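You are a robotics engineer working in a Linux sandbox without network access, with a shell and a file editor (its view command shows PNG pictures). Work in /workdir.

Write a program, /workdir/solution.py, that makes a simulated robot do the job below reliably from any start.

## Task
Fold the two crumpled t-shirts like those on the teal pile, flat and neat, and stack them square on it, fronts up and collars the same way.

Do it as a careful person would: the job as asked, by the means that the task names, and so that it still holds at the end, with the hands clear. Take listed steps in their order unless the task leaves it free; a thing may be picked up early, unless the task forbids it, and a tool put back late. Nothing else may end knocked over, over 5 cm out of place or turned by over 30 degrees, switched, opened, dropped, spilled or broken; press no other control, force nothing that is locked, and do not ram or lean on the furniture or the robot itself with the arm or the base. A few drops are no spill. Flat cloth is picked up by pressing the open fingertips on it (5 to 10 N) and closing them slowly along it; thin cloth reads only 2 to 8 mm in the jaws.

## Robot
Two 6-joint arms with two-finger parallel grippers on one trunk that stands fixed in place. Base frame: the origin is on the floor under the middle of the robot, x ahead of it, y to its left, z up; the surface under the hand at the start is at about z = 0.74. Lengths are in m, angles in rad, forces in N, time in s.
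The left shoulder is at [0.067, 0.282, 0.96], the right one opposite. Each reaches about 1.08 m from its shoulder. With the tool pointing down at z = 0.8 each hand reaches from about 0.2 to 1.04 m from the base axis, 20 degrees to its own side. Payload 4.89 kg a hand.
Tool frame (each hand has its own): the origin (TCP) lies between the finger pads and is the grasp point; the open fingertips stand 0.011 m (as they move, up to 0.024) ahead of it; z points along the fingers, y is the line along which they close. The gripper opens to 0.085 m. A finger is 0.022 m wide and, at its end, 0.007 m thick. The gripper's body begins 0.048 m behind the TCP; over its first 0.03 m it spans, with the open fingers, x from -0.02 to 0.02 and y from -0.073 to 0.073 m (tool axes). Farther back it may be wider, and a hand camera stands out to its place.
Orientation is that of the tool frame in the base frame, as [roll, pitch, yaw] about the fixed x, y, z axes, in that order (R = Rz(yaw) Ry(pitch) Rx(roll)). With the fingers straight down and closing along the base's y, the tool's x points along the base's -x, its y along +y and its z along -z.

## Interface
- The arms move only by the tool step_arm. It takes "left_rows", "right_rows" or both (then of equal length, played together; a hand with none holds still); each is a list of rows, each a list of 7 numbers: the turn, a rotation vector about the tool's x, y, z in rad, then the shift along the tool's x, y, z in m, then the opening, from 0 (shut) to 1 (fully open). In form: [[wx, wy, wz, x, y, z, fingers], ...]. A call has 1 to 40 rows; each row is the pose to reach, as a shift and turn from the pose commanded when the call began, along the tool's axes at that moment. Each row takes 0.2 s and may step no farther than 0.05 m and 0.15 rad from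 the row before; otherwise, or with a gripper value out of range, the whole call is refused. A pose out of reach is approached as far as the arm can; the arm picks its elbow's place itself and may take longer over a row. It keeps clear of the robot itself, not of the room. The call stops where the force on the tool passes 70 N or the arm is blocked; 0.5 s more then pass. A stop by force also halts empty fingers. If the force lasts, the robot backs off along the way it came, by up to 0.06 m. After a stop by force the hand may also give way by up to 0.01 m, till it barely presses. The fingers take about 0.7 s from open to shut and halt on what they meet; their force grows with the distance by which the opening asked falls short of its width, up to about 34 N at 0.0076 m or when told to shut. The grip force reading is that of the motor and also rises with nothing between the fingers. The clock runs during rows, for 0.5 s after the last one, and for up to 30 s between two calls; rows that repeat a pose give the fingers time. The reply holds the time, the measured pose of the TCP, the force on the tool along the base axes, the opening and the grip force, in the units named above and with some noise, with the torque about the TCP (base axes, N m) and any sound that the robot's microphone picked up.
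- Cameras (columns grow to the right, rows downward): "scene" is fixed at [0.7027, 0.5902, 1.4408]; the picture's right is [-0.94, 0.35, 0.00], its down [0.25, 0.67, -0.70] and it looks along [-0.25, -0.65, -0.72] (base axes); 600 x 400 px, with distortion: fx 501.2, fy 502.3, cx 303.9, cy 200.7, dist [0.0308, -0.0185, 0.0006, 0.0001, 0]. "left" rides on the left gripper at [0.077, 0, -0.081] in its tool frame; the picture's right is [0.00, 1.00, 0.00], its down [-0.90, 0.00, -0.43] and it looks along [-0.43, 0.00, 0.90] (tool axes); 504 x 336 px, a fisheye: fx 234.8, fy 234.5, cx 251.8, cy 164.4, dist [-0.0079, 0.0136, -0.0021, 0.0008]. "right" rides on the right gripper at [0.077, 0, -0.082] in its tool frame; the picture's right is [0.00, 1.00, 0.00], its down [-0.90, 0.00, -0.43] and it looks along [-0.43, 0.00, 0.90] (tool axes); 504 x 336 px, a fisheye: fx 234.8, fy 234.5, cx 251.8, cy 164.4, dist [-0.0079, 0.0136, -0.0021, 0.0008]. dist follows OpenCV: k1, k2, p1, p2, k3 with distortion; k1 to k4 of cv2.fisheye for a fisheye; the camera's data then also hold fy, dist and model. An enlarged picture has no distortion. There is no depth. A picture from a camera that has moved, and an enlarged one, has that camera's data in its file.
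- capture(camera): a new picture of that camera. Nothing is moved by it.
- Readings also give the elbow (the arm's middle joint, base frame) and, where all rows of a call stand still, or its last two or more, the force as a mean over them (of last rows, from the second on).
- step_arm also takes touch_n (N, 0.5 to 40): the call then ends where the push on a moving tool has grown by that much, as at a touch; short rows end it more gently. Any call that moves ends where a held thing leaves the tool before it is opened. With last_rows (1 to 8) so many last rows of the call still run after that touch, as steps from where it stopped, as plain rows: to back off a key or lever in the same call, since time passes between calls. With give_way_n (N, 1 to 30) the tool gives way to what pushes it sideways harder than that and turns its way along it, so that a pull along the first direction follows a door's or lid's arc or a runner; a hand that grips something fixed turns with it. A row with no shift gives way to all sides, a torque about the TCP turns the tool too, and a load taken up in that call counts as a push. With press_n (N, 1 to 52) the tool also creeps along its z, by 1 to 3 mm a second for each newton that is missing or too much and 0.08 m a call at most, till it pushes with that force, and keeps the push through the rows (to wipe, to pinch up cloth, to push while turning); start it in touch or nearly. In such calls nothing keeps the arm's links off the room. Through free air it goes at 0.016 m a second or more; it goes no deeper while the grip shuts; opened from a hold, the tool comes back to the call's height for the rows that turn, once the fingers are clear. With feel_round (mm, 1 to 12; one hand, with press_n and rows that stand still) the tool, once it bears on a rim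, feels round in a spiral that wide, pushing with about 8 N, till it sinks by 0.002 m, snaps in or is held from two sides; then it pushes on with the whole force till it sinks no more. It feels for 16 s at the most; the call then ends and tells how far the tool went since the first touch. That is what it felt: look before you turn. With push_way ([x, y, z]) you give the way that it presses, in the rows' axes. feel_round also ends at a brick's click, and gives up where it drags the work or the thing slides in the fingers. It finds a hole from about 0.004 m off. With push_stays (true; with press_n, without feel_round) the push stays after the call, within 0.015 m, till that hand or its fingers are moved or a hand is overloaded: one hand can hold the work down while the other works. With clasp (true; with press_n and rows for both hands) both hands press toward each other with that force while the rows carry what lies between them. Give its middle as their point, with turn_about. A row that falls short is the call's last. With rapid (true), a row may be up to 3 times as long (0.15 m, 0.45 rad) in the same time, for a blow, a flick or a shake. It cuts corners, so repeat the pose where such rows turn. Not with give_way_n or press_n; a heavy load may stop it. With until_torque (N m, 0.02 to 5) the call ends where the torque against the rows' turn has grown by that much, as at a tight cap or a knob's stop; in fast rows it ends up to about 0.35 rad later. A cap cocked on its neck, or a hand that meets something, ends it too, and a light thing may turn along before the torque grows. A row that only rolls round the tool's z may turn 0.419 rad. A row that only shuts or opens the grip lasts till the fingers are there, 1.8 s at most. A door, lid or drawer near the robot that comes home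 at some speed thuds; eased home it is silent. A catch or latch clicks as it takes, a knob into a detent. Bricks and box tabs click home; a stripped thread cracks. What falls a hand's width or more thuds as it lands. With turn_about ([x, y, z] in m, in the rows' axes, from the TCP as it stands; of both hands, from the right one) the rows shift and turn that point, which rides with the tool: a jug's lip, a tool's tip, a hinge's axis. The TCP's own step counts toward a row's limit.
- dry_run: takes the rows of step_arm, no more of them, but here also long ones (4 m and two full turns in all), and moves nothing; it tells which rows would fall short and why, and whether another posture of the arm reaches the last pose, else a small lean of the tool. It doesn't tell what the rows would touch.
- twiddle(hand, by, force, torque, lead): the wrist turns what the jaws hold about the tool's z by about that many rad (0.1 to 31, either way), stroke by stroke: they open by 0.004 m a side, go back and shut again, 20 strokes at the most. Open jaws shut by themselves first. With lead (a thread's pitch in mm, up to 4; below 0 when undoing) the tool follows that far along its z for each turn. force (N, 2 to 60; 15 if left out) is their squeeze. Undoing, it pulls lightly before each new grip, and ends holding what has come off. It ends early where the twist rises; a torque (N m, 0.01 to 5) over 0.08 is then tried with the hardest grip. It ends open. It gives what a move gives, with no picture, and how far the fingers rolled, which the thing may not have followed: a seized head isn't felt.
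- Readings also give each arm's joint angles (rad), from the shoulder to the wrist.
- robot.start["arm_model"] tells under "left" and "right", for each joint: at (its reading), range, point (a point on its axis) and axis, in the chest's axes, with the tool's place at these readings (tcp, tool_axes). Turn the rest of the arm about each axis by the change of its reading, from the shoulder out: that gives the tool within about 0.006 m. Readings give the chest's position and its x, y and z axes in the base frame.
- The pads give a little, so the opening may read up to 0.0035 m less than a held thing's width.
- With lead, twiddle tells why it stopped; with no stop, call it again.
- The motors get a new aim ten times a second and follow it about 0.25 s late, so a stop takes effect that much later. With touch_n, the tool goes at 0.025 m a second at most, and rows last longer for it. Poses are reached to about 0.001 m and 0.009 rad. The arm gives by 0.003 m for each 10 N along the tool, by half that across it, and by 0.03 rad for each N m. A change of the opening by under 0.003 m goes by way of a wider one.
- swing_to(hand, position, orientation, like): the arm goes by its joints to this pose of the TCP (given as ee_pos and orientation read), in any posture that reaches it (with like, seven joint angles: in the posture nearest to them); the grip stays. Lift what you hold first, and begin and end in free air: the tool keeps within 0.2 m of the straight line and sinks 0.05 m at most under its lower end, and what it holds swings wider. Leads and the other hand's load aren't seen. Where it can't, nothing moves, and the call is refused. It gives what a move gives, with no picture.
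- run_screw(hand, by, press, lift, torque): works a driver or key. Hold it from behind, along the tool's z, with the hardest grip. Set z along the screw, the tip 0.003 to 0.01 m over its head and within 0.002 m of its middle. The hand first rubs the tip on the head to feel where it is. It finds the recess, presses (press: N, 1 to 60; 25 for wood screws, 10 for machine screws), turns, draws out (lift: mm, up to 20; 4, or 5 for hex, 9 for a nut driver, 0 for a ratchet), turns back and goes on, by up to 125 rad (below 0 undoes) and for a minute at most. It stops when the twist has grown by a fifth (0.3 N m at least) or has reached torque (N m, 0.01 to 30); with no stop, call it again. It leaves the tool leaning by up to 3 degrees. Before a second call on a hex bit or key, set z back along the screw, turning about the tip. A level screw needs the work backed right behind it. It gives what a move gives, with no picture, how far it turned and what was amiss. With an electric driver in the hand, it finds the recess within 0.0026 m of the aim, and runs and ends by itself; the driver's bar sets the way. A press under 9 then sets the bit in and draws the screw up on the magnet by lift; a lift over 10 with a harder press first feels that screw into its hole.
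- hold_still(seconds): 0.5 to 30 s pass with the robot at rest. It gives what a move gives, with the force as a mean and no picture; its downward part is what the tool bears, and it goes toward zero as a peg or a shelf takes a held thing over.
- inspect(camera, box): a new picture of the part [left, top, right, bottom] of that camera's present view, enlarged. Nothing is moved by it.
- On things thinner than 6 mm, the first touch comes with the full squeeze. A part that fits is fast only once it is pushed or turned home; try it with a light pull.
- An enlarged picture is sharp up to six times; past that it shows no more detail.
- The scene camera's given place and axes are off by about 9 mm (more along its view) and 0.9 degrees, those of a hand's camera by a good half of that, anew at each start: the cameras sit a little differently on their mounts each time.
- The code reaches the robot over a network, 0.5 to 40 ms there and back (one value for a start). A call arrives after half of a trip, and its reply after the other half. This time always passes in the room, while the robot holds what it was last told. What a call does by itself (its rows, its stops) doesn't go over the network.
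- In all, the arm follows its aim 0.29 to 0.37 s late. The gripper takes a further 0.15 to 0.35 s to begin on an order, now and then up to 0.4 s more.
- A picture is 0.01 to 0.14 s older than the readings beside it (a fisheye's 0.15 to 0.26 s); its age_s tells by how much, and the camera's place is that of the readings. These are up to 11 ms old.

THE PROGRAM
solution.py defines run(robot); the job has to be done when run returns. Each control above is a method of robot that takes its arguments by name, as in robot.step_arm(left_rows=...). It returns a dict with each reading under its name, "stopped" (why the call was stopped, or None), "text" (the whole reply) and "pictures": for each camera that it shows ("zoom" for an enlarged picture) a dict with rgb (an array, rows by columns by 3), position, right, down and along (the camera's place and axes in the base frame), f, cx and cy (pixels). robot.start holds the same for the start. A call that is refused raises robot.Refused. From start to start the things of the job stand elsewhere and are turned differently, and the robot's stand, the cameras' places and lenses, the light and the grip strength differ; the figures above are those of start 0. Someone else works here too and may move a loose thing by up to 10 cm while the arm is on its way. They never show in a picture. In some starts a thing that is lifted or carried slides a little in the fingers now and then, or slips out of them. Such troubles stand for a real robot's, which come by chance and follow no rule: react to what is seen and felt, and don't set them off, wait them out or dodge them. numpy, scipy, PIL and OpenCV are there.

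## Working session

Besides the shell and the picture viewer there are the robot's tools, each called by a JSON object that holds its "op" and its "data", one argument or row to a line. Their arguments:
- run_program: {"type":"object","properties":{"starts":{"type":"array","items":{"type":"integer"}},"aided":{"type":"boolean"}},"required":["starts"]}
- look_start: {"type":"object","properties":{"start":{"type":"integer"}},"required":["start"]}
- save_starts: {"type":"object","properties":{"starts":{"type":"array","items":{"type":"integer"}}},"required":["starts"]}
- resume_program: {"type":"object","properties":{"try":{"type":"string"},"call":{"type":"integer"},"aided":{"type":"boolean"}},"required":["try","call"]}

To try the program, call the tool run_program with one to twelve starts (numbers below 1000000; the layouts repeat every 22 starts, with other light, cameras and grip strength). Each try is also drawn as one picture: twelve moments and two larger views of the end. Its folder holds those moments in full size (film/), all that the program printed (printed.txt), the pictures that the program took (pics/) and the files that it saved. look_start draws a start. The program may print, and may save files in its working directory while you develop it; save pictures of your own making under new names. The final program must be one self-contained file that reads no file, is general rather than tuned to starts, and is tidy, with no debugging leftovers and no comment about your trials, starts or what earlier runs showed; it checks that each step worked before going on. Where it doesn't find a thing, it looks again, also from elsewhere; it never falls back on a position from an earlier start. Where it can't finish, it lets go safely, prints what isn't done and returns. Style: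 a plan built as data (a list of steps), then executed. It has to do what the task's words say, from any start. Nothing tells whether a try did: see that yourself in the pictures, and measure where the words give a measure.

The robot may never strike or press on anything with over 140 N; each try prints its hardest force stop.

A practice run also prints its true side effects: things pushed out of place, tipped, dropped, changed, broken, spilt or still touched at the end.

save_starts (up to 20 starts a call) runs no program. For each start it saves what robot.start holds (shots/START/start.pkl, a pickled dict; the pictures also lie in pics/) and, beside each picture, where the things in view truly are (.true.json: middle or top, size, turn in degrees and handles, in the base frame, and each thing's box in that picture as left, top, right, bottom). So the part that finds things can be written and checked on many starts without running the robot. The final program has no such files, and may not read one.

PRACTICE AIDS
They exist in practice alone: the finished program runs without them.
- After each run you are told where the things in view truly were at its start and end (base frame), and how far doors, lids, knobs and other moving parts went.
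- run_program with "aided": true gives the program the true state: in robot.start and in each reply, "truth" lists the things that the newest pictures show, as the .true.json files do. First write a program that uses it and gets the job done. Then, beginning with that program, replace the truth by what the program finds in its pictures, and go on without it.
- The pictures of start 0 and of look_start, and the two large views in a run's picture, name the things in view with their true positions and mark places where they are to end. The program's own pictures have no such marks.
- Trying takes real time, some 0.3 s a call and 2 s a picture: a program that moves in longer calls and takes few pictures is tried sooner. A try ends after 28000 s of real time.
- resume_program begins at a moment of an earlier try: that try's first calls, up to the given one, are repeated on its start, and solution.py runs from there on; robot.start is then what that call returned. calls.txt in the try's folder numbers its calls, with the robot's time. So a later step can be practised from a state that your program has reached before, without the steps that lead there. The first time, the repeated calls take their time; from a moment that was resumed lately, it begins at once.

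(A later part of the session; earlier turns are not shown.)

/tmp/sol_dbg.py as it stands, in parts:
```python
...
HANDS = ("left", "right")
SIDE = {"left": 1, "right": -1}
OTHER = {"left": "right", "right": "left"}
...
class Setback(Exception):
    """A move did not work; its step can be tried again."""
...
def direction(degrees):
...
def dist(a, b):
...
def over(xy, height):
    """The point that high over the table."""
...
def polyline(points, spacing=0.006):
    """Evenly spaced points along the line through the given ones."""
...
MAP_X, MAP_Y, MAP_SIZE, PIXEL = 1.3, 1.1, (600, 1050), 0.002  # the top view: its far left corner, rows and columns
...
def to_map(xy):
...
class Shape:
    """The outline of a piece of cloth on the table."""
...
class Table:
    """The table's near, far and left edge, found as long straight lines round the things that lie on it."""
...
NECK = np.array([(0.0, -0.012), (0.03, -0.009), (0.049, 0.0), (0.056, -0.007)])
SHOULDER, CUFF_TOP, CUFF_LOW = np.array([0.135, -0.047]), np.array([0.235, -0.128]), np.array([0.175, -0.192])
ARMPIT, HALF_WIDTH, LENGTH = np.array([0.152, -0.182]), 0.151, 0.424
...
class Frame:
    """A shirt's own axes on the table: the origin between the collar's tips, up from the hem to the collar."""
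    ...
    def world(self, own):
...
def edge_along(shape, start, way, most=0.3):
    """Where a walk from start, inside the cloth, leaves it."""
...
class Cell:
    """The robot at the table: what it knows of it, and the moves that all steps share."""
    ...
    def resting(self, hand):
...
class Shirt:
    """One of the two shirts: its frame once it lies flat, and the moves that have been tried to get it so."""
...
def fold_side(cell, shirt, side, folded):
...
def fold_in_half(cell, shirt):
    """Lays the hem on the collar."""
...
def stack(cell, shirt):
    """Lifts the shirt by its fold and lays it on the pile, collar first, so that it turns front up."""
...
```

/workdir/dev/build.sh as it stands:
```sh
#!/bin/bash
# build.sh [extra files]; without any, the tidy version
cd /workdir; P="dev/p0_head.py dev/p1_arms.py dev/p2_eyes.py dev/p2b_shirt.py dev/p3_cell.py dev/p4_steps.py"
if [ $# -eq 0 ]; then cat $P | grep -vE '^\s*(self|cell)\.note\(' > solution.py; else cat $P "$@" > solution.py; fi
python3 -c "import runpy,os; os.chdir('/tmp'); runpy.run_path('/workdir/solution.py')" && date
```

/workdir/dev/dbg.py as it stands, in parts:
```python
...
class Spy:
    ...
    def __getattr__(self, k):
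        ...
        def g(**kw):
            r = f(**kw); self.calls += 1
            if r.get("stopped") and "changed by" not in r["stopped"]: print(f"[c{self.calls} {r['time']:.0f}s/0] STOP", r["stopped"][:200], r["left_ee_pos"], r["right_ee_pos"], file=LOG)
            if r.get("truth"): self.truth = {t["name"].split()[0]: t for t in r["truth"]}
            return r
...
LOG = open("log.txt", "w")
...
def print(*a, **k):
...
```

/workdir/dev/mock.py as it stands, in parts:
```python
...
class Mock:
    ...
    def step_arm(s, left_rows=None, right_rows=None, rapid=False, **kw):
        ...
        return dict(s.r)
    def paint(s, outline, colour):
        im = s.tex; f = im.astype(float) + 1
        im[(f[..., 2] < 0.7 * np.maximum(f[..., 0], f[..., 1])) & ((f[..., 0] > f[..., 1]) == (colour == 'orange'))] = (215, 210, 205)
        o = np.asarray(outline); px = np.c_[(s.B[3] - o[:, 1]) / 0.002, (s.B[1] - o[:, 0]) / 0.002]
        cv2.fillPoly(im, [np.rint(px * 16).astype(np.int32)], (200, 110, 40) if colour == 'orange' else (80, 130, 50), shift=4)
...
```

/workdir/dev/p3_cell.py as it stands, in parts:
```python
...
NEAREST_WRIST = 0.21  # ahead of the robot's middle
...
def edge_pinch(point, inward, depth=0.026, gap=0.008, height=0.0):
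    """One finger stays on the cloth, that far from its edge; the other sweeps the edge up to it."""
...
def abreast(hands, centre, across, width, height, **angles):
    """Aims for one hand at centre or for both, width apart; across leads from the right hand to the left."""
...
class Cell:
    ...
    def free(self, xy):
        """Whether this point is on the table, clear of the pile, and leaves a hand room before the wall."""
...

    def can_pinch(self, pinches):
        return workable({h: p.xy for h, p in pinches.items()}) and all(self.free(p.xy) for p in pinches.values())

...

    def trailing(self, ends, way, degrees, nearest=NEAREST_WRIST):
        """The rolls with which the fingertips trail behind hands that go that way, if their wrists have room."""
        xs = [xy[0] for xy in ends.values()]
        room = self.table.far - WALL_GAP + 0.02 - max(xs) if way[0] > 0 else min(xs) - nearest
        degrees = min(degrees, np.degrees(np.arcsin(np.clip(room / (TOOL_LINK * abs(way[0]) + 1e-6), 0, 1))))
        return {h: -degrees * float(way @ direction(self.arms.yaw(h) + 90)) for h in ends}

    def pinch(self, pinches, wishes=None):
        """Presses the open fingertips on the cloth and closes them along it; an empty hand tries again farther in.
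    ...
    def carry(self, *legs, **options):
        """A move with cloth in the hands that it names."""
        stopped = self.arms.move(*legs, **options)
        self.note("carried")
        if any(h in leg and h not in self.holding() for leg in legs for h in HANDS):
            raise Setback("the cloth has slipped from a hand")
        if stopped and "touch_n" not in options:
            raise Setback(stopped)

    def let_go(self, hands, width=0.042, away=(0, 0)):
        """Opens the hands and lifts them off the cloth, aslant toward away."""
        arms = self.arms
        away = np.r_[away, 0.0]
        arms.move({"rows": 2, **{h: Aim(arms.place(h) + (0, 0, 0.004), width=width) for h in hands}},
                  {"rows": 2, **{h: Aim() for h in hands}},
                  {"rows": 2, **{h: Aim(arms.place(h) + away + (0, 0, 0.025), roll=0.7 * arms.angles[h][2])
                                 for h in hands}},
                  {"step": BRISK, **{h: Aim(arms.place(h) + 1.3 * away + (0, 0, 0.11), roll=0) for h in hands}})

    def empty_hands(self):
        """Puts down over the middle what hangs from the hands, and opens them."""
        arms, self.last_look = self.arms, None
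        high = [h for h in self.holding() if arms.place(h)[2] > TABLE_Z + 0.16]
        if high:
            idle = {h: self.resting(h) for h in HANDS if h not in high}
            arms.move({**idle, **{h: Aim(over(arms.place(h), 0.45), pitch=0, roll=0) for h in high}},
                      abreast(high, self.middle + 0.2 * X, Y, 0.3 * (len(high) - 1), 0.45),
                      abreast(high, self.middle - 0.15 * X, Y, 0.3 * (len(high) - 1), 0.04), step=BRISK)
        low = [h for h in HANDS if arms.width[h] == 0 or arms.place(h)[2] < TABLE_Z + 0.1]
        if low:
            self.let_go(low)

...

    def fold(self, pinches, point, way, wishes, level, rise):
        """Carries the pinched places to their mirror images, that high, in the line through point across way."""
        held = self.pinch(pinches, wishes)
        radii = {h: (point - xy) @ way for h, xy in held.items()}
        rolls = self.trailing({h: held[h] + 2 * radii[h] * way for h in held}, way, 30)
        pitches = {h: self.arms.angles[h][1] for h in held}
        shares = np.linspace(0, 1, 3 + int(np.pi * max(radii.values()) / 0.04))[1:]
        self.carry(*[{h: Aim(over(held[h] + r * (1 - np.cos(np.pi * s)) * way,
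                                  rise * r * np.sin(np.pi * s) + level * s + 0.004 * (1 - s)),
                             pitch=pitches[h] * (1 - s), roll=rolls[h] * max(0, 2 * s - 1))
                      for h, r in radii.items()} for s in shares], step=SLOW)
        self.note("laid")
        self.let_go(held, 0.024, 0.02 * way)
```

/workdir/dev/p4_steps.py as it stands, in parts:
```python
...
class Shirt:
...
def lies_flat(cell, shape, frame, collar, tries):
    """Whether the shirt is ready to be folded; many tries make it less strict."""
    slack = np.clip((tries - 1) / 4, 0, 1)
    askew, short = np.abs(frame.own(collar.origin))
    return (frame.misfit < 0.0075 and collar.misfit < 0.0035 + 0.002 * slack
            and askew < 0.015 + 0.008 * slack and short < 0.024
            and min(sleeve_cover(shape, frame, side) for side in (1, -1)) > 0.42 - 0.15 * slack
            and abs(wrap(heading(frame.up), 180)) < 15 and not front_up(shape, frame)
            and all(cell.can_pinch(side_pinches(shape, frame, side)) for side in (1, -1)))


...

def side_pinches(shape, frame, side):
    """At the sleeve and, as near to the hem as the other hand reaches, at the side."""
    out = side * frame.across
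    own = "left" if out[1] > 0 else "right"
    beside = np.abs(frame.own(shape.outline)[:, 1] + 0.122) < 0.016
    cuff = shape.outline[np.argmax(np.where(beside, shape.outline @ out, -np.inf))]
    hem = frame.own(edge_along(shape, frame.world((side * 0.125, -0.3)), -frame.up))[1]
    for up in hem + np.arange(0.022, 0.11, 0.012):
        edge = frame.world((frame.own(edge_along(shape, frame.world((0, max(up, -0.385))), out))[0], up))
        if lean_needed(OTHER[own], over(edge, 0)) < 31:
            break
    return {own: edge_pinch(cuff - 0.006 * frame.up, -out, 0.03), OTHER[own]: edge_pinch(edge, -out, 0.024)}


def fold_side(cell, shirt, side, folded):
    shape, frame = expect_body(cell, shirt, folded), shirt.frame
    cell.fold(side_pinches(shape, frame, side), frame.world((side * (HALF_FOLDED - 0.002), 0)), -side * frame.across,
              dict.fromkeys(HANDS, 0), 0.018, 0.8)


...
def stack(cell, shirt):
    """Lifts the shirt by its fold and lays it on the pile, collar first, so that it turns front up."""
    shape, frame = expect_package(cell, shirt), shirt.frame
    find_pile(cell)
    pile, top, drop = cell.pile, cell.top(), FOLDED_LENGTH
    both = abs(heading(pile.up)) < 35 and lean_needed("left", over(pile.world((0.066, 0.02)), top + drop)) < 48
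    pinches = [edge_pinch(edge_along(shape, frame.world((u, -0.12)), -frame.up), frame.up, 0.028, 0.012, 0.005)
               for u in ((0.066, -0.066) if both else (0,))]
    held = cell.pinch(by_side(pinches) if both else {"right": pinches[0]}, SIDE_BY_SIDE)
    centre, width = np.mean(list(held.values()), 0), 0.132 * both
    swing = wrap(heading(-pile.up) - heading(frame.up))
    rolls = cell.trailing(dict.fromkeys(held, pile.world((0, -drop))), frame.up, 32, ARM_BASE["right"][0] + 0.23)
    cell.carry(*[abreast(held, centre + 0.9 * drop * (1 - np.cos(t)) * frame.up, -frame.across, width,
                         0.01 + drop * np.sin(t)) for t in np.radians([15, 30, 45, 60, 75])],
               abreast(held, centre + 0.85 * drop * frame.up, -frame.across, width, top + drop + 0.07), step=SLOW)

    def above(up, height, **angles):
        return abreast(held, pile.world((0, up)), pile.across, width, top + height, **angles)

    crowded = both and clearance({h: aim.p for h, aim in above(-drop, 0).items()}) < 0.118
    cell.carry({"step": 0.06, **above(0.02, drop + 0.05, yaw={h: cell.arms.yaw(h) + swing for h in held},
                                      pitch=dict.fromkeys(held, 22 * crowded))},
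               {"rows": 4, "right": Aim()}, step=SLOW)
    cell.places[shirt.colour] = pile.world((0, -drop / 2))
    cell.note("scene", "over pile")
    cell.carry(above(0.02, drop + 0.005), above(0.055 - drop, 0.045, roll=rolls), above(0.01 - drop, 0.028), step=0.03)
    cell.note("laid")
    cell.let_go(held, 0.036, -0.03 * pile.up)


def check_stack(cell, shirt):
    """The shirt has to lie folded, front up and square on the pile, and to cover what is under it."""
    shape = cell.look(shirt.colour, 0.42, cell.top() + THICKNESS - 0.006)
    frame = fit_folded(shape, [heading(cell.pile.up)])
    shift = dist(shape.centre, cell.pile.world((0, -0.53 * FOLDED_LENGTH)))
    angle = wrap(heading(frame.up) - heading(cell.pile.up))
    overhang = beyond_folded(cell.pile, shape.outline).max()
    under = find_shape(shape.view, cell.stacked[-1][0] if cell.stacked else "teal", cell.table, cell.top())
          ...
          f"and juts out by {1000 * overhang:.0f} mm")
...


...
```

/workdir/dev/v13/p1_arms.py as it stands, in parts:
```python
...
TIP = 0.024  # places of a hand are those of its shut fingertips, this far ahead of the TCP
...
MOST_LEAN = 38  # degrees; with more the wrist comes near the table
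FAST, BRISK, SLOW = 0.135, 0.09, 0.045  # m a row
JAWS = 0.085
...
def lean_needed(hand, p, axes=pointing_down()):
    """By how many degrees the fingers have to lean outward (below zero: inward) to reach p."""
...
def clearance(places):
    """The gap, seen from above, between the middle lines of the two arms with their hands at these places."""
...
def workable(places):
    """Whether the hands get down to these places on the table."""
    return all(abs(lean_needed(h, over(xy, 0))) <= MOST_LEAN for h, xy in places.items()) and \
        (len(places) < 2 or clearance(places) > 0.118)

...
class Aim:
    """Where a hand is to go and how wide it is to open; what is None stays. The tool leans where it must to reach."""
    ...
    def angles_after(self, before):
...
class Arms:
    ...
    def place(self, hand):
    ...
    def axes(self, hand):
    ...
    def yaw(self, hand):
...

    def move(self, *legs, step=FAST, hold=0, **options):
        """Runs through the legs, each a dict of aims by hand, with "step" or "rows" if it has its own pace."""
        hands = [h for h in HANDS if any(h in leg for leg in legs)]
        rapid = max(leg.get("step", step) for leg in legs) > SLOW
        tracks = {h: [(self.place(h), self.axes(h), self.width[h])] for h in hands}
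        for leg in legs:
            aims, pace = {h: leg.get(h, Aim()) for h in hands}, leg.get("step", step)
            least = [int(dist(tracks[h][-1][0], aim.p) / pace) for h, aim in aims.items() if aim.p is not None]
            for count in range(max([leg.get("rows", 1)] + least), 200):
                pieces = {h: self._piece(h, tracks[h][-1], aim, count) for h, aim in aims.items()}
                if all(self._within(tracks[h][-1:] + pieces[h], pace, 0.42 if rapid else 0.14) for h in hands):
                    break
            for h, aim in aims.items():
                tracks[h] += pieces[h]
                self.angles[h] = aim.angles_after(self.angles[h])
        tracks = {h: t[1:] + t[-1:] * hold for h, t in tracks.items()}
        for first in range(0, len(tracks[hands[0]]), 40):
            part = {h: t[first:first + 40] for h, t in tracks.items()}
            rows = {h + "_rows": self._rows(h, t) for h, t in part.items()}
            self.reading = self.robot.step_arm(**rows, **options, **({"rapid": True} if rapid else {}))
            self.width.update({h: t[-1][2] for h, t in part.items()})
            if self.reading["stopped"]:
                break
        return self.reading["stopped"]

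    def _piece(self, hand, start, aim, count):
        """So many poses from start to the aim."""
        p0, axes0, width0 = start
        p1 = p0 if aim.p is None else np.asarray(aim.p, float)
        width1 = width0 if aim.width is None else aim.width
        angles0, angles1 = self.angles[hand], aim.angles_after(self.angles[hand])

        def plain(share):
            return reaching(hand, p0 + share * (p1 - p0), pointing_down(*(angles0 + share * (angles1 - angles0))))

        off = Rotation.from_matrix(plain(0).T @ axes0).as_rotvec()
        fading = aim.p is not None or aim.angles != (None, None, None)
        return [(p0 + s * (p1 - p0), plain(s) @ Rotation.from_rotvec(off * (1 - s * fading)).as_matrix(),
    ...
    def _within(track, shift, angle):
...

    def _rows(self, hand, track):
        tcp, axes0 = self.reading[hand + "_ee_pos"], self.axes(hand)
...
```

```bash
cd /workdir && python3 - <<'E'
p='dev/p1_arms.py'; s=open(p).read()
a=s.index('    def move(self'); b=s.index('    def _piece')
s=s[:a]+'''    def move(self, *legs, step=FAST, hold=0, **options):
        """Runs through the legs, each a dict of aims by hand, with "step" or "rows" if it has its own pace."""
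        if max(leg.get("step", step) for leg in legs) > SLOW:
            options["rapid"] = True
        tracks, self.angles = self._tracks(legs, step, 0.42 if "rapid" in options else 0.14)
        tracks = {h: t + t[-1:] * hold for h, t in tracks.items()}
        for first in range(0, max(map(len, tracks.values())), 40):
            part = {h: t[first:first + 40] for h, t in tracks.items()}
            self.reading = self.robot.step_arm(**self._rows(part), **options)
            self.width.update({h: t[-1][2] for h, t in part.items()})
            if self.reading["stopped"]:
                break
        return self.reading["stopped"]

    def have_room(self, *legs):
        """Whether the arms could run through the legs without meeting; nothing moves."""
        tracks = {h: t[::-1 - len(t) // 40][::-1] for h, t in self._tracks(legs, SLOW, 0.42)[0].items()}
        return "would meet" not in self.robot.dry_run(**self._rows(tracks))["text"]

    def _tracks(self, legs, step, turn_a_row):
        """The poses, row by row, of the hands that the legs name, and the angles that they end with."""
        hands = [h for h in HANDS if any(h in leg for leg in legs)]
        tracks, angles = {h: [(self.place(h), self.axes(h), self.width[h])] for h in hands}, dict(self.angles)
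        for leg in legs:
            aims, pace = {h: leg.get(h, Aim()) for h in hands}, leg.get("step", step)
            least = [int(dist(tracks[h][-1][0], aim.p) / pace) for h, aim in aims.items() if aim.p is not None]
            for count in range(max([leg.get("rows", 1)] + least), 200):
                pieces = {h: self._piece(h, tracks[h][-1], angles[h], aim, count) for h, aim in aims.items()}
                if all(self._within(tracks[h][-1:] + pieces[h], pace, turn_a_row) for h in hands):
                    break
            for h, aim in aims.items():
                tracks[h] += pieces[h]
                angles[h] = aim.angles_after(angles[h])
        return {h: t[1:] for h, t in tracks.items()}, angles

    @staticmethod
'''+s[b:]
s=s.replace('def _piece(self, hand, start, aim, count):','def _piece(hand, start, angles0, aim, count):')
s=s.replace('angles0, angles1 = self.angles[hand], aim.angles_after(self.angles[hand])','angles1 = aim.angles_after(angles0)')
a=s.index('    def _rows(self')
s=s[:a]+'''    def _rows(self, tracks):
        rows = {}
        for hand, track in tracks.items():
            tcp, axes0 = self.reading[hand + "_ee_pos"], self.axes(hand)
            rows[hand + "_rows"] = [[*Rotation.from_matrix(axes0.T @ axes).as_rotvec().tolist(),
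                                     *(axes0.T @ (p - TIP * axes[:, 2] - tcp)).tolist(),
                                     float(np.clip(width / JAWS, 0, 1))] for p, axes, width in track]
        return rows

'''
open(p,'w').write(s)

p='dev/p3_cell.py'; s=open(p).read()
a=s.index('    def let_go(self'); b=s.index('    def empty_hands')
s=s[:a]+'''    def parting(self, ends, width, away):
        """The legs that open the hands at these aims and lift them off the cloth, aslant toward away."""
        def lifted(shift, height, righting):
            aims = {}
            for h, end in ends.items():
                roll = end.angles[2]
                trails = roll * (away @ direction(self.arms.yaw(h) + 90)) <= 0
                aims[h] = Aim(end.p + np.r_[shift * away, height], roll=roll * (1 - righting * trails), width=width)
            return aims

        return [{"rows": 2, **lifted(0, 0.004, 0)}, {"rows": 2, **lifted(0, 0.004, 0)},
                {"rows": 2, **lifted(1, 0.025, 0.3)}, {"step": BRISK, **lifted(1.2, 0.11, 1)}]

    def let_go(self, hands, width=0.042, away=0 * X):
        ends = {h: Aim(self.arms.place(h), roll=self.arms.angles[h][2]) for h in hands}
        self.arms.move(*self.parting(ends, width, away))

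    def lay(self, routes, step, width, away):
        """Carries the cloth along the first of these lists of legs that leaves the arms room, and lets go."""
        legs = next((r for r in routes if self.arms.have_room(*r, *self.parting(r[-1], width, away))), routes[-1])
        self.note("route", [r is legs for r in routes])
        self.carry(*legs, step=step)
        self.let_go(legs[-1], width, away)

'''+s[b:]
a=s.index('    def fold(self')
s=s[:a]+'''    def fold(self, pinches, point, way, wishes, level, rise):
        """Carries the pinched places to their mirror images, that high, in the line through point across way."""
        held = self.pinch(pinches, wishes)
        radii = {h: (point - xy) @ way for h, xy in held.items()}
        pitches = {h: self.arms.angles[h][1] for h in held}
        shares = np.linspace(0, 1, 3 + int(np.pi * max(radii.values()) / 0.04))[1:]

        def route(righting, tilt):
            rolls = self.trailing({h: held[h] + 2 * radii[h] * way for h in held}, way, tilt)
            return [{h: Aim(over(held[h] + r * (1 - np.cos(np.pi * s)) * way,
                                 rise * r * np.sin(np.pi * s) + level * s + 0.004 * (1 - s)),
                            pitch=pitches[h] * (1 - righting * s), roll=rolls[h] * max(0, 2 * s - 1))
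                     for h, r in radii.items()} for s in shares]

        self.lay([route(1, 30), route(0.5, 30), route(0.5, 15), route(0, 15)], SLOW, 0.024, 0.02 * way)

'''
s=s.replace('''    def trailing(self, ends, way, degrees, nearest=NEAREST_WRIST):''','''    def trailing(self, ends, way, degrees):''').replace('else min(xs) - nearest','else min(xs) - NEAREST_WRIST')
open(p,'w').write(s)

p='dev/p4_steps.py'; s=open(p).read()
a=s.index("    rolls = cell.trailing(dict.fromkeys(held"); b=s.index('    cell.carry(*[abreast(held, centre')
s=s[:a]+s[b:]
a=s.index("    crowded = both"); b=s.index('def check_stack')
s=s[:a]+'''    def route(tilt, pitch):
        """With the fingertips trailing by tilt, and both wrists leant to the left by pitch."""
        rolls = cell.trailing(dict.fromkeys(held, pile.world((0, -drop))), -pile.up, tilt)
        return [above(0.02, drop + 0.005, pitch={h: SIDE[h] * pitch for h in held}),
                above(0.055 - drop, 0.045, roll=rolls), above(0.01 - drop, 0.028, roll=rolls)]

    cell.carry({"step": 0.06, **above(0.02, drop + 0.05, yaw={h: cell.arms.yaw(h) + swing for h in held},
                                      pitch=dict.fromkeys(held, 0))}, {"rows": 4, "right": Aim()}, step=SLOW)
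    cell.places[shirt.colour] = pile.world((0, -drop / 2))
    cell.lay([route(32, 0), route(16, 0), route(0, 0), route(-10, 20), route(-20, 28)], 0.03, 0.036, -0.025 * pile.up)


'''+s[b:]
open(p,'w').write(s)
s=open('dev/mock.py').read()
s=s.replace("    def paint(s","    def dry_run(s, left_rows=None, right_rows=None):\n        assert len(left_rows or right_rows) <= 40; return {'text': 'every row is in reach'}\n    def paint(s")
open('dev/mock.py','w').write(s)
s=open('dev/dbg.py').read()
s=s.replace('''            if r.get("truth")''','''            if k == "dry_run" and "every" not in r["text"]: print(f"[c{self.calls} 0s/0] dry", r["text"][:200], file=LOG)
            if r.get("truth")''')
open('dev/dbg.py','w').write(s)
E
dev/build.sh dev/dbg.py && python3 dev/h.py 0 0 | tail -4;  python3 dev/h.py 14 180 | tail -4; grep -E "route|carried" /tmp/mock/log.txt | tail -8 | cut -c1-200
```

```text
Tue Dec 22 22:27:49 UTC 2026
   !! t=107 clearance 0.120 {'left': 0, 'right': 0} {'left': [0.35, -0.27, 0.92], 'right': [0.34, -0.41, 0.92]}
the green shirt lies 11 mm and -2 degrees off the pile, and juts out by -7 mm
done
mock time 110
the green shirt lies 1 mm and 0 degrees off the pile, and juts out by -11 mm
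done
mock time 100
[c46 61s/13] route [True, False, False, False]  |l [0.658, 0.202, 0.011] F[-0.1, -0.3, 0.2] o0.004 |r [0.904, 0.128, 0.011] F[-0.8, -0.1, 0.1] o0.004
[c47 64s/13] carried  |l [0.658, -0.026, 0.018] F[-0.1, -0.3, 0.2] o0.004 |r [0.904, 0.048, 0.018] F[-0.8, -0.1, 0.1] o0.004
[c53 72s/13] route [True, False, False, False]  |l [0.92, 0.066, 0.014] F[-0.1, -0.3, 0.2] o0.004 |r [0.923, -0.066, 0.014] F[-0.8, -0.1, 0.1] o0.004
[c54 76s/13] carried  |l [0.538, 0.062, 0.026] F[-0.1, -0.3, 0.2] o0.004 |r [0.537, -0.07, 0.026] F[-0.8, -0.1, 0.1] o0.004
[c62 89s/14] carried  |l [0.45, 0.42, 0.36] F[-0.1, -0.3, 0.2] o0.024 |r [0.511, -0.002, 0.334] F[-0.8, -0.1, 0.1] o0.004
[c63 93s/14] carried  |l [0.45, 0.42, 0.36] F[-0.1, -0.3, 0.2] o0.024 |r [0.546, -0.545, 0.314] F[-0.8, -0.1, 0.1] o0.004
[c64 93s/14] route [True, False, False, False, False]  |l [0.45, 0.42, 0.36] F[-0.1, -0.3, 0.2] o0.024 |r [0.546, -0.545, 0.314] F[-0.8, -0.1, 0.1] o0.004
[c65 96s/14] carried  |l [0.45, 0.42, 0.36] F[-0.1, -0.3, 0.2] o0.024 |r [0.778, -0.541, 0.07] F[-0.8, -0.1, 0.1] o0.004
```

```bash
cd /workdir && cat > dev/orc3.py <<'E'
import re, itertools
class Fake:
    def __init__(s, robot, f):
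        s.robot, s.f, s.Refused = robot, f, robot.Refused; s.start = dict(robot.start); s.r = dict(robot.start); s.tag = ""
    def ask(s, k):
        a = {}; n = len(k.get("left_rows") or k["right_rows"]); st = s.robot.start
        for h in HANDS:
            A = Rotation.from_euler("xyz", s.r[h + "_orientation"]); p = np.array(s.r[h + "_ee_pos"])
            A0 = Rotation.from_euler("xyz", st[h + "_orientation"]); p0 = np.array(st[h + "_ee_pos"])
            rows = k.get(h + "_rows") or [[0, 0, 0, 0, 0, 0, .5]] * n
            a[h + "_rows"] = [[*(A0.inv() * A * Rotation.from_rotvec(r[:3])).as_rotvec().tolist(), *A0.inv().apply(p + A.apply(r[3:6]) - p0).tolist(), r[6]] for r in ([[0] * 6 + [rows[0][6]]] + rows)[-40:]]
        return s.robot.dry_run(**a)
    def dry_run(s, **k): return s.ask(k)
    def step_arm(s, **k):
        if "press_n" not in k and len(k.get("left_rows") or k["right_rows"]) > 1:
            t = s.ask(k)["text"]
            if "every" not in t: print("   BAD", s.tag, len(k.get("left_rows") or k["right_rows"]), t[:170], file=s.f, flush=True)
        for h in HANDS:
            if k.get(h + "_rows"):
                r = k[h + "_rows"][-1]; A = Rotation.from_euler("xyz", s.r[h + "_orientation"])
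                s.r[h + "_ee_pos"] = s.r[h + "_ee_pos"] + A.apply(r[3:6]); s.r[h + "_orientation"] = (A * Rotation.from_rotvec(r[:3])).as_euler("xyz"); s.r[h + "_opening"] = max(.004, r[6] * .085)
        s.r["stopped"] = None; return dict(s.r)
class V:
    def clear(s, h): return np.ones(MAP_SIZE, bool)
def mk(xy): return Shape(V(), "green", np.rint(to_map(polyline(np.vstack([xy, xy[:1]]), .002))).astype(np.int32)[:, None], 0)
def run(robot):
    global expect_package, find_pile, expect_body
    f = open("log.txt", "w")
    k = [t for t in robot.start["truth"] if "orange" in t["name"]][0]["centre"]
    k = min({0: (.516, .194), 1: (.583, .074), 2: (.794, .023), 3: (.862, .294), 4: (.595, .28), 5: (.78, .391)}.items(), key=lambda e: dist(e[1], k[:2]))[0]
    P = [(.48,-.34),(.48,-.44),(.53,-.49),(.38,-.44),(.38,-.54),(.53,-.39),(.63,-.59),(.38,-.34),(.58,-.24),(.68,-.54),(.48,-.49),(.58,-.39),(.68,-.34),(.43,-.44),(.43,-.54),(.48,-.59),(.38,-.24),(.68,-.24)]
    half = np.array([*NECK, SHOULDER, CUFF_TOP, CUFF_LOW, ARMPIT, (HALF_WIDTH, -LENGTH)]); cut = np.array([*NECK, (0.09, -0.03), (0.09, -LENGTH)])
    out = lambda l, r: np.vstack([r[::-1] * (-1, 1), l])
    for px, py in P[k::6]:
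        fk = Fake(robot, f); c = Cell(fk); c.table = T = Table.__new__(Table); T.near, T.far, T.left = px - .195, px + .503, py + 1.19
        c.note = lambda w, *d: w == "route" and print("  ", fk.tag, d[0].index(True), file=f, flush=True)
        c.pile = Frame((px + .111, py), X); c.middle = np.array([np.clip(.56, T.near + .245, T.far - .38), np.clip(0, py + .395, T.left - .58)])
        print(px, py, c.middle, file=f); sh = Shirt(); sh.colour = "green"
        for up in (X, -X):
            sh.frame = Frame(c.middle + .212 * up + .01 * X, up)
            for side, folded in ((1, ()), (-1, (1,)), (0, (1, -1))):
                expect_body = lambda *a: mk(sh.frame.world(out(cut if folded else half, cut if len(folded) > 1 else half))); fk.tag = f"up{up[0]:.0f} side{side}"
                c.arms.move({h: c.resting(h) for h in HANDS})
                try: fold_side(c, sh, side, folded) if side else fold_in_half(c, sh)
                except Setback as e: print("   SETBACK", fk.tag, e, file=f)
        find_pile = lambda c: None
        for n in (0, 1):
            c.stacked = [0] * n; sh.frame = Frame(c.middle - (.125, .21)[n] * X, -X); fk.tag = f"stack{n}"
            expect_package = lambda *a: mk(sh.frame.world(np.array([(0.09, 0.02), (-0.09, 0.02), (-0.09, -0.206), (0.09, -0.206)])))
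            c.arms.move({h: c.resting(h) for h in HANDS})
            try: stack(c, sh)
            except Setback as e: print("   SETBACK", fk.tag, e, file=f)
E
dev/build.sh dev/orc3.py
```

```text
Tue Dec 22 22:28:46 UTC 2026
```

{"op": "run_program", "data": {
  "starts": [3,5,10,13,14,18],
  "aided": true
}}

```text
start 3: the program ran to its end; ended at 5 s after 135 calls; force stops 0; side effects: none; picture: runs/017_start3/film.png
truly, at the start (base frame, m): orange t-shirt middle [0.516, 0.194, 0.774], its own corners (two of the hem, then the upper outer ends) [[0.437, 0.164, 0.742], [0.504, 0.195, 0.741], [0.58, 0.105, 0.741], [0.444, 0.245, 0.741]], the middle of its top edge [0.597, 0.191, 0.745], 18% lying open; green t-shirt middle [0.59, -0.167, 0.778], its own corners (two of the hem, then the upper outer ends) [[0.583, -0.213, 0.741], [0.565, -0.162, 0.742], [0.603, -0.081, 0.749], [0.641, -0.22, 0.741]], the middle of its top edge [0.576, -0.139, 0.813], 16% lying open; folded class t-shirt middle [0.38, -0.44, 0.771], turned -89.0 degrees; folded class t-shirt middle [0.39, -0.436, 0.75], turned -91.0 degrees
truly, at the end (base frame, m): orange t-shirt middle [0.516, 0.194, 0.774], its own corners (two of the hem, then the upper outer ends) [[0.437, 0.164, 0.742], [0.504, 0.195, 0.741], [0.58, 0.105, 0.741], [0.444, 0.245, 0.741]], the middle of its top edge [0.597, 0.191, 0.745], 18% lying open; green t-shirt middle [0.59, -0.167, 0.778], its own corners (two of the hem, then the upper outer ends) [[0.583, -0.213, 0.741], [0.565, -0.162, 0.742], [0.603, -0.081, 0.749], [0.641, -0.22, 0.741]], the middle of its top edge [0.576, -0.139, 0.813], 16% lying open; folded class t-shirt middle [0.38, -0.44, 0.771], turned -89.0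 degrees; folded class t-shirt middle [0.39, -0.436, 0.75], turned -91.0 degrees

start 5: the program ran to its end; ended at 5 s after 147 calls; force stops 0; side effects: none; picture: runs/017_start5/film.png
truly, at the start (base frame, m): orange t-shirt middle [0.583, 0.074, 0.774], its own corners (two of the hem, then the upper outer ends) [[0.499, 0.078, 0.742], [0.572, 0.08, 0.741], [0.607, -0.033, 0.741], [0.537, 0.149, 0.741]], the middle of its top edge [0.657, 0.04, 0.745], 18% lying open; green t-shirt middle [0.495, -0.251, 0.778], its own corners (two of the hem, then the upper outer ends) [[0.477, -0.294, 0.741], [0.472, -0.241, 0.742], [0.528, -0.171, 0.749], [0.532, -0.314, 0.741]], the middle of its top edge [0.488, -0.22, 0.813], 17% lying open
truly, at the end (base frame, m): orange t-shirt middle [0.583, 0.074, 0.774], its own corners (two of the hem, then the upper outer ends) [[0.499, 0.078, 0.742], [0.572, 0.08, 0.741], [0.607, -0.033, 0.741], [0.537, 0.149, 0.741]], the middle of its top edge [0.657, 0.04, 0.745], 18% lying open; green t-shirt middle [0.495, -0.251, 0.778], its own corners (two of the hem, then the upper outer ends) [[0.477, -0.294, 0.741], [0.472, -0.241, 0.742], [0.528, -0.171, 0.749], [0.532, -0.314, 0.741]], the middle of its top edge [0.488, -0.22, 0.813], 17% lying open

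start 10: the program ran to its end; ended at 5 s after 144 calls; force stops 0; side effects: none; picture: runs/017_start10/film.png
truly, at the start (base frame, m): orange t-shirt middle [0.595, 0.28, 0.774], its own corners (two of the hem, then the upper outer ends) [[0.513, 0.302, 0.742], [0.585, 0.288, 0.741], [0.595, 0.171, 0.741], [0.566, 0.364, 0.741]], the middle of its top edge [0.66, 0.231, 0.745], 18% lying open; green t-shirt middle [0.49, -0.066, 0.779], its own corners (two of the hem, then the upper outer ends) [[0.467, -0.107, 0.741], [0.468, -0.054, 0.742], [0.531, 0.009, 0.749], [0.519, -0.134, 0.741]], the middle of its top edge [0.486, -0.035, 0.813], 17% lying open; folded class t-shirt middle [0.38, -0.34, 0.771], turned -89.0 degrees
truly, at the end (base frame, m): orange t-shirt middle [0.595, 0.28, 0.774], its own corners (two of the hem, then the upper outer ends) [[0.513, 0.302, 0.742], [0.585, 0.288, 0.741], [0.595, 0.171, 0.741], [0.566, 0.364, 0.741]], the middle of its top edge [0.66, 0.231, 0.745], 18% lying open; green t-shirt middle [0.49, -0.066, 0.779], its own corners (two of the hem, then the upper outer ends) [[0.467, -0.107, 0.741], [0.468, -0.054, 0.742], [0.531, 0.009, 0.749], [0.519, -0.134, 0.741]], the middle of its top edge [0.486, -0.035, 0.813], 17% lying open; folded class t-shirt middle [0.38, -0.34, 0.771], turned -89.0 degrees

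start 13: the program ran to its end; ended at 8 s after 131 calls; force stops 0; side effects: none; picture: runs/017_start13/film.png
truly, at the start (base frame, m): orange t-shirt middle [0.78, 0.391, 0.774], its own corners (two of the hem, then the upper outer ends) [[0.706, 0.349, 0.742], [0.767, 0.39, 0.741], [0.857, 0.313, 0.741], [0.7, 0.43, 0.741]], the middle of its top edge [0.86, 0.402, 0.745], 19% lying open; green t-shirt middle [0.805, 0.034, 0.779], its own corners (two of the hem, then the upper outer ends) [[0.817, -0.011, 0.741], [0.78, 0.028, 0.742], [0.782, 0.117, 0.749], [0.873, 0.005, 0.741]], the middle of its top edge [0.78, 0.053, 0.813], 17% lying open; folded class t-shirt middle [0.58, -0.24, 0.771], turned -89.0 degrees; folded class t-shirt middle [0.59, -0.236, 0.75], turned -91.0 degrees
truly, at the end (base frame, m): orange t-shirt middle [0.78, 0.391, 0.774], its own corners (two of the hem, then the upper outer ends) [[0.706, 0.349, 0.742], [0.767, 0.39, 0.741], [0.857, 0.313, 0.741], [0.7, 0.43, 0.741]], the middle of its top edge [0.86, 0.402, 0.745], 19% lying open; green t-shirt middle [0.805, 0.034, 0.779], its own corners (two of the hem, then the upper outer ends) [[0.817, -0.011, 0.741], [0.78, 0.028, 0.742], [0.782, 0.117, 0.749], [0.873, 0.005, 0.741]], the middle of its top edge [0.78, 0.053, 0.813], 17% lying open; folded class t-shirt middle [0.58, -0.24, 0.771], turned -89.0 degrees; folded class t-shirt middle [0.59, -0.236, 0.75], turned -91.0 degrees

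start 14: the program ran to its end; ended at 5 s after 143 calls; force stops 0; side effects: none; picture: runs/017_start14/film.png
truly, at the start (base frame, m): orange t-shirt middle [0.794, 0.023, 0.774], its own corners (two of the hem, then the upper outer ends) [[0.709, 0.022, 0.742], [0.782, 0.028, 0.741], [0.823, -0.083, 0.741], [0.744, 0.096, 0.741]], the middle of its top edge [0.869, -0.008, 0.745], 19% lying open; green t-shirt middle [0.879, -0.287, 0.778], its own corners (two of the hem, then the upper outer ends) [[0.858, -0.329, 0.741], [0.856, -0.276, 0.742], [0.917, -0.21, 0.749], [0.911, -0.353, 0.741]], the middle of its top edge [0.873, -0.256, 0.813], 17% lying open; folded class t-shirt middle [0.68, -0.539, 0.771], turned -89.0 degrees; folded class t-shirt middle [0.69, -0.535, 0.75], turned -91.0 degrees
truly, at the end (base frame, m): orange t-shirt middle [0.794, 0.023, 0.774], its own corners (two of the hem, then the upper outer ends) [[0.709, 0.022, 0.742], [0.782, 0.028, 0.741], [0.823, -0.083, 0.741], [0.744, 0.096, 0.741]], the middle of its top edge [0.869, -0.008, 0.745], 19% lying open; green t-shirt middle [0.879, -0.287, 0.778], its own corners (two of the hem, then the upper outer ends) [[0.858, -0.329, 0.741], [0.856, -0.276, 0.742], [0.917, -0.21, 0.749], [0.911, -0.353, 0.741]], the middle of its top edge [0.873, -0.256, 0.813], 17% lying open; folded class t-shirt middle [0.68, -0.539, 0.771], turned -89.0 degrees; folded class t-shirt middle [0.69, -0.535, 0.75], turned -91.0 degrees

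start 18: the program ran to its end; ended at 6 s after 146 calls; force stops 0; side effects: none; picture: runs/017_start18/film.png
truly, at the start (base frame, m): orange t-shirt middle [0.862, 0.294, 0.774], its own corners (two of the hem, then the upper outer ends) [[0.779, 0.311, 0.742], [0.852, 0.301, 0.741], [0.869, 0.185, 0.741], [0.828, 0.376, 0.741]], the middle of its top edge [0.93, 0.249, 0.745], 18% lying open; green t-shirt middle [0.897, -0.099, 0.778], its own corners (two of the hem, then the upper outer ends) [[0.893, -0.145, 0.741], [0.871, -0.096, 0.742], [0.904, -0.013, 0.749], [0.951, -0.148, 0.741]], the middle of its top edge [0.88, -0.072, 0.813], 17% lying open; folded class t-shirt middle [0.68, -0.34, 0.771], turned -89.0 degrees; folded class t-shirt middle [0.69, -0.336, 0.75], turned -91.0 degrees
truly, at the end (base frame, m): orange t-shirt middle [0.862, 0.294, 0.774], its own corners (two of the hem, then the upper outer ends) [[0.779, 0.311, 0.742], [0.852, 0.301, 0.741], [0.869, 0.185, 0.741], [0.828, 0.376, 0.741]], the middle of its top edge [0.93, 0.249, 0.745], 18% lying open; green t-shirt middle [0.897, -0.099, 0.778], its own corners (two of the hem, then the upper outer ends) [[0.893, -0.145, 0.741], [0.871, -0.096, 0.742], [0.904, -0.013, 0.749], [0.951, -0.148, 0.741]], the middle of its top edge [0.88, -0.072, 0.813], 17% lying open; folded class t-shirt middle [0.68, -0.34, 0.771], turned -89.0 degrees; folded class t-shirt middle [0.69, -0.336, 0.75], turned -91.0 degrees
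```

```bash
cd /workdir; for s in 3 5 10 13 14 18; do python3 - <<E
import re
o=''
for l in open('runs/017_start$s/log.txt'):
    l=l.rstrip()
    if not l.startswith(' '): o+='\n'+l+' '
    elif 'BAD' in l or 'SETB' in l: o+='\n'+l[:190]+'\n'
    else: o+=' '+(l.split()[-1] if 'stack' not in l else 's'+l.split()[-1])
print(o,end='')
E
done
```

```text
0.48 -0.34 [0.56  0.055]  0 0 0 0 0 0 s0
   BAD stack0 13 left hand would fall short: row 14 (row 14: the arm would meet the other arm; short by 0.012 m and 0.0 rad; another posture of the arm reaches the last pose)
 s0
0.63 -0.59 [0.68 0.  ]  0 0 0 0 0 0 s0 s0
0.68 -0.34 [0.73  0.055]  0 0 0 0
   BAD up-1 side-1 6 right hand would fall short: row 1 (row 1: the arm would meet the other arm; short by 0.055 m and 0.0 rad; another posture of the arm reaches the last pose)
 3
   BAD up-1 side-1 11 left hand would fall short: row 5, 6, 7, 8, 9, 10, 11, 12 (row 5: the arm would meet the other arm; short by 0.032 m and 0.0 rad; another posture of the arm reaches the

   BAD up-1 side-1 7 left hand would fall short: row 1 (row 1: the arm would meet the other arm; short by 0.055 m and 0.07 rad; another posture of the arm reaches the last pose)

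right hand wo 
   BAD up-1 side0 5 left hand would fall short: row 1 (row 1: the arm would meet the other arm; short by 0.058 m and 0.087 rad; another posture of the arm reaches the last pose)

right hand w  0 s0 s0
0.48 -0.44 [0.56 0.  ]  0 0 0 0 0 0 s2 s1
0.38 -0.34 [0.503 0.055]  0 0 0 0 0 0 s3 s3
0.43 -0.44 [0.553 0.   ]  0 0 0 0 0 0 s3 s3
0.38 -0.54 [0.503 0.   ]  0 0 0 0 0 0 s4 s4
0.48 -0.49 [0.56 0.  ]  0 0 0 0 0 0 s2 s2
0.38 -0.24 [0.503 0.155]  0 0 0 0 0 0 s0 s0
0.53 -0.39 [0.58  0.005]  0 0 0 0 0 0 s1 s0
0.58 -0.39 [0.63  0.005]  0 0 0 0 0 0 s0 s0
0.68 -0.24 [0.73  0.155]  0 3
   BAD up1 side-1 11 right hand would fall short: row 12 (row 12: the arm would meet the other arm; short by 0.003 m and 0.0 rad; another posture of the arm reaches the last pose)

   BAD up1 side-1 7 left hand would fall short: row 1 (row 1: the arm would meet the other arm; short by 0.004 m and 0.0 rad; another posture of the arm reaches the last pose)
 0 0
   BAD up-1 side-1 6 right hand would fall short: row 1 (row 1: the arm would meet the other arm; short by 0.054 m and 0.0 rad; another posture of the arm reaches the last pose)

   SETBACK up-1 side-1 a place to pinch is out of reach
 0 s0 s0
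0.53 -0.49 [0.58 0.  ]  0 0 0 0 0 0 s1 s1
0.58 -0.24 [0.63  0.155]  0 0 0 0 3
   BAD up-1 side-1 11 left hand would fall short: row 6, 7, 8, 9, 10, 11, 12 (row 6: the arm would meet the other arm; short by 0.03 m and 0.0 rad; another posture of the arm reaches the las

   BAD up-1 side-1 7 right hand would fall short: row 1, 2, 3 (row 1: the arm would meet the other arm; short by 0.051 m and 0.052 rad; no clear posture reaches the last pose from here; it d

   BAD up-1 side0 5 right hand would fall short: row 1, 2 (row 1: the arm would meet the other arm; short by 0.059 m and 0.07 rad; another posture of the arm reaches the last pose)
 0 s0 s0
0.43 -0.54 [0.553 0.   ]  0 0 0 0 0 0 s3 s3
0.38 -0.44 [0.503 0.   ]  0 0 0 0 0 0 s4 s4
0.68 -0.54 [0.73 0.  ]  0 0 0 3
   BAD up-1 side1 11 left hand would fall short: row 9 (row 9: the arm would meet the other arm; short by 0.007 m and 0.035 rad; another posture of the arm reaches the last pose)

right hand w 
   BAD up-1 side-1 6 left hand would fall short: row 1 (row 1: the arm would meet the other arm; short by 0.084 m and 0.122 rad; another posture of the arm reaches the last pose)

right hand w  3
   BAD up-1 side-1 11 left hand would fall short: row 6, 7, 8 (row 6: the arm would meet the other arm; short by 0.034 m and 0.0 rad; another posture of the arm reaches the last pose)

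right ha 
   BAD up-1 side-1 7 left hand would fall short: row 1 (row 1: the arm would meet the other arm; short by 0.037 m and 0.052 rad; another posture of the arm reaches the last pose)

right hand w  0 s0 s0
0.48 -0.59 [0.56 0.  ]  0 0 0 0 0 0 s0 s0
```

```bash
cd /workdir && python3 - <<'E'
p='dev/p1_arms.py'; s=open(p).read()
s=s.replace('''    return all(abs(lean_needed(h, over(xy, 0))) <= MOST_LEAN for h, xy in places.items()) and \\
        (len(places) < 2 or clearance(places) > 0.118)''','''    return all(abs(lean_needed(h, over(xy, 0))) <= MOST_LEAN for h, xy in places.items())''')
open(p,'w').write(s)
p='dev/p3_cell.py'; s=open(p).read()
s=s.replace('''    def can_pinch(self, pinches):
        return workable({h: p.xy for h, p in pinches.items()}) and all(self.free(p.xy) for p in pinches.values())''','''    def can_pinch(self, pinches, gap=0.118):
        places = {h: p.xy for h, p in pinches.items()}
        return workable(places) and all(map(self.free, places.values())) and (len(places) < 2 or clearance(places) > gap)''')
s=s.replace('''        legs = next((r for r in routes if self.arms.have_room(*r, *self.parting(r[-1], width, away))), routes[-1])
''','''        def roomy(legs):
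            beyond = {h: Aim(aim.p + np.r_[0.6 * away, 0]) for h, aim in legs[-1].items()}
            return self.arms.have_room(*legs, beyond, *self.parting(legs[-1], width, away))

        legs = next(filter(roomy, routes), routes[-1])
''')
s=s.replace('''        if stopped and "touch_n" not in options:
            raise Setback(stopped)''','''        if stopped and "touch_n" not in options and \\
                any(dist(self.arms.place(h), legs[-1][h].p) > 0.025 for h in HANDS if h in legs[-1]):
            raise Setback(stopped)''')
s=s.replace('''        def route(righting, tilt):
''','''        def route(tilt, near_righting):
            righting = {h: near_righting if held[h][0] < held[OTHER[h]][0] else 1 for h in held}
''').replace('(1 - righting * s)','(1 - righting[h] * s)').replace('[route(1, 30), route(0.5, 30), route(0.5, 15), route(0, 15)]','[route(30, 1), route(30, 0.5), route(15, 1), route(15, 0)]')
open(p,'w').write(s)
p='dev/p4_steps.py'; s=open(p).read()
a=s.index('def side_pinches'); b=s.index('def fold_side')
s=s[:a]+'''def side_pinches(shape, frame, side):
    """At the sleeve and at the side, next to the hem. The hand of that side takes the farther place."""
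    out = side * frame.across
    own = "left" if out[1] > 0 else "right"
    beside = np.abs(frame.own(shape.outline)[:, 1] + 0.122) < 0.016
    cuff = shape.outline[np.argmax(np.where(beside, shape.outline @ out, -np.inf))]
    hem = frame.own(edge_along(shape, frame.world((side * 0.125, -0.3)), -frame.up))[1]
    edge = frame.world((frame.own(edge_along(shape, frame.world((0, -0.385)), out))[0], hem + 0.022))
    pinches = [edge_pinch(cuff - 0.006 * frame.up, -out, 0.03), edge_pinch(edge, -out, 0.024)]
    return dict(zip((OTHER[own], own), sorted(pinches, key=lambda pinch: pinch.xy[0])))


'''+s[b:]
s=s.replace("cell.can_pinch(side_pinches(shape, frame, side)) for","cell.can_pinch(side_pinches(shape, frame, side), 0) for")
s=s.replace('''{"rows": 4, "right": Aim()}, step=SLOW)''','''step=SLOW, hold=4)''')
s=s.replace("[route(32, 0), route(16, 0), route(0, 0), route(-10, 20), route(-20, 28)]","[route(32, 0), route(16, 0), route(0, 0), route(-10, 20), route(-20, 28)]")
open(p,'w').write(s)
s=open('dev/orc3.py').read()
s=s.replace('if "every" not in t:','if "every" not in t and not re.search(r"short: row 1\\b", t):')
open('dev/orc3.py','w').write(s)
E
grep -n "carry(" dev/p3_cell.py dev/p4_steps.py; dev/build.sh dev/orc3.py
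```

```text
dev/p3_cell.py:189:    def carry(self, *legs, **options):
dev/p3_cell.py:224:        self.carry(*legs, step=step)
dev/p3_cell.py:247:        self.carry({hand: Aim(over(here, 0.5) if past_pile else over((here + start) / 2, 0.38))},
dev/p3_cell.py:263:        self.carry(abreast(HANDS, sum(held.values()) / 2, line, width, 0.18),
dev/p3_cell.py:266:        self.carry(abreast(HANDS, self.middle, Y, max(most, width + 0.004), drop + 0.06), step=SLOW, touch_n=2.2)
dev/p3_cell.py:269:        self.carry(abreast(HANDS, start, Y, width, drop + 0.025), {"rows": 2, "left": Aim()},
dev/p4_steps.py:167:        cell.carry(*[{"left": Aim(over(xy, height))} for xy, height in ((heap, 0.28), (spot, 0.28), (spot, 0.06))],
dev/p4_steps.py:267:    cell.carry(*[abreast(held, centre + 0.9 * drop * (1 - np.cos(t)) * frame.up, -frame.across, width,
dev/p4_steps.py:280:    cell.carry({"step": 0.06, **above(0.02, drop + 0.05, yaw={h: cell.arms.yaw(h) + swing for h in held},
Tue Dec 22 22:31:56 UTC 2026
```

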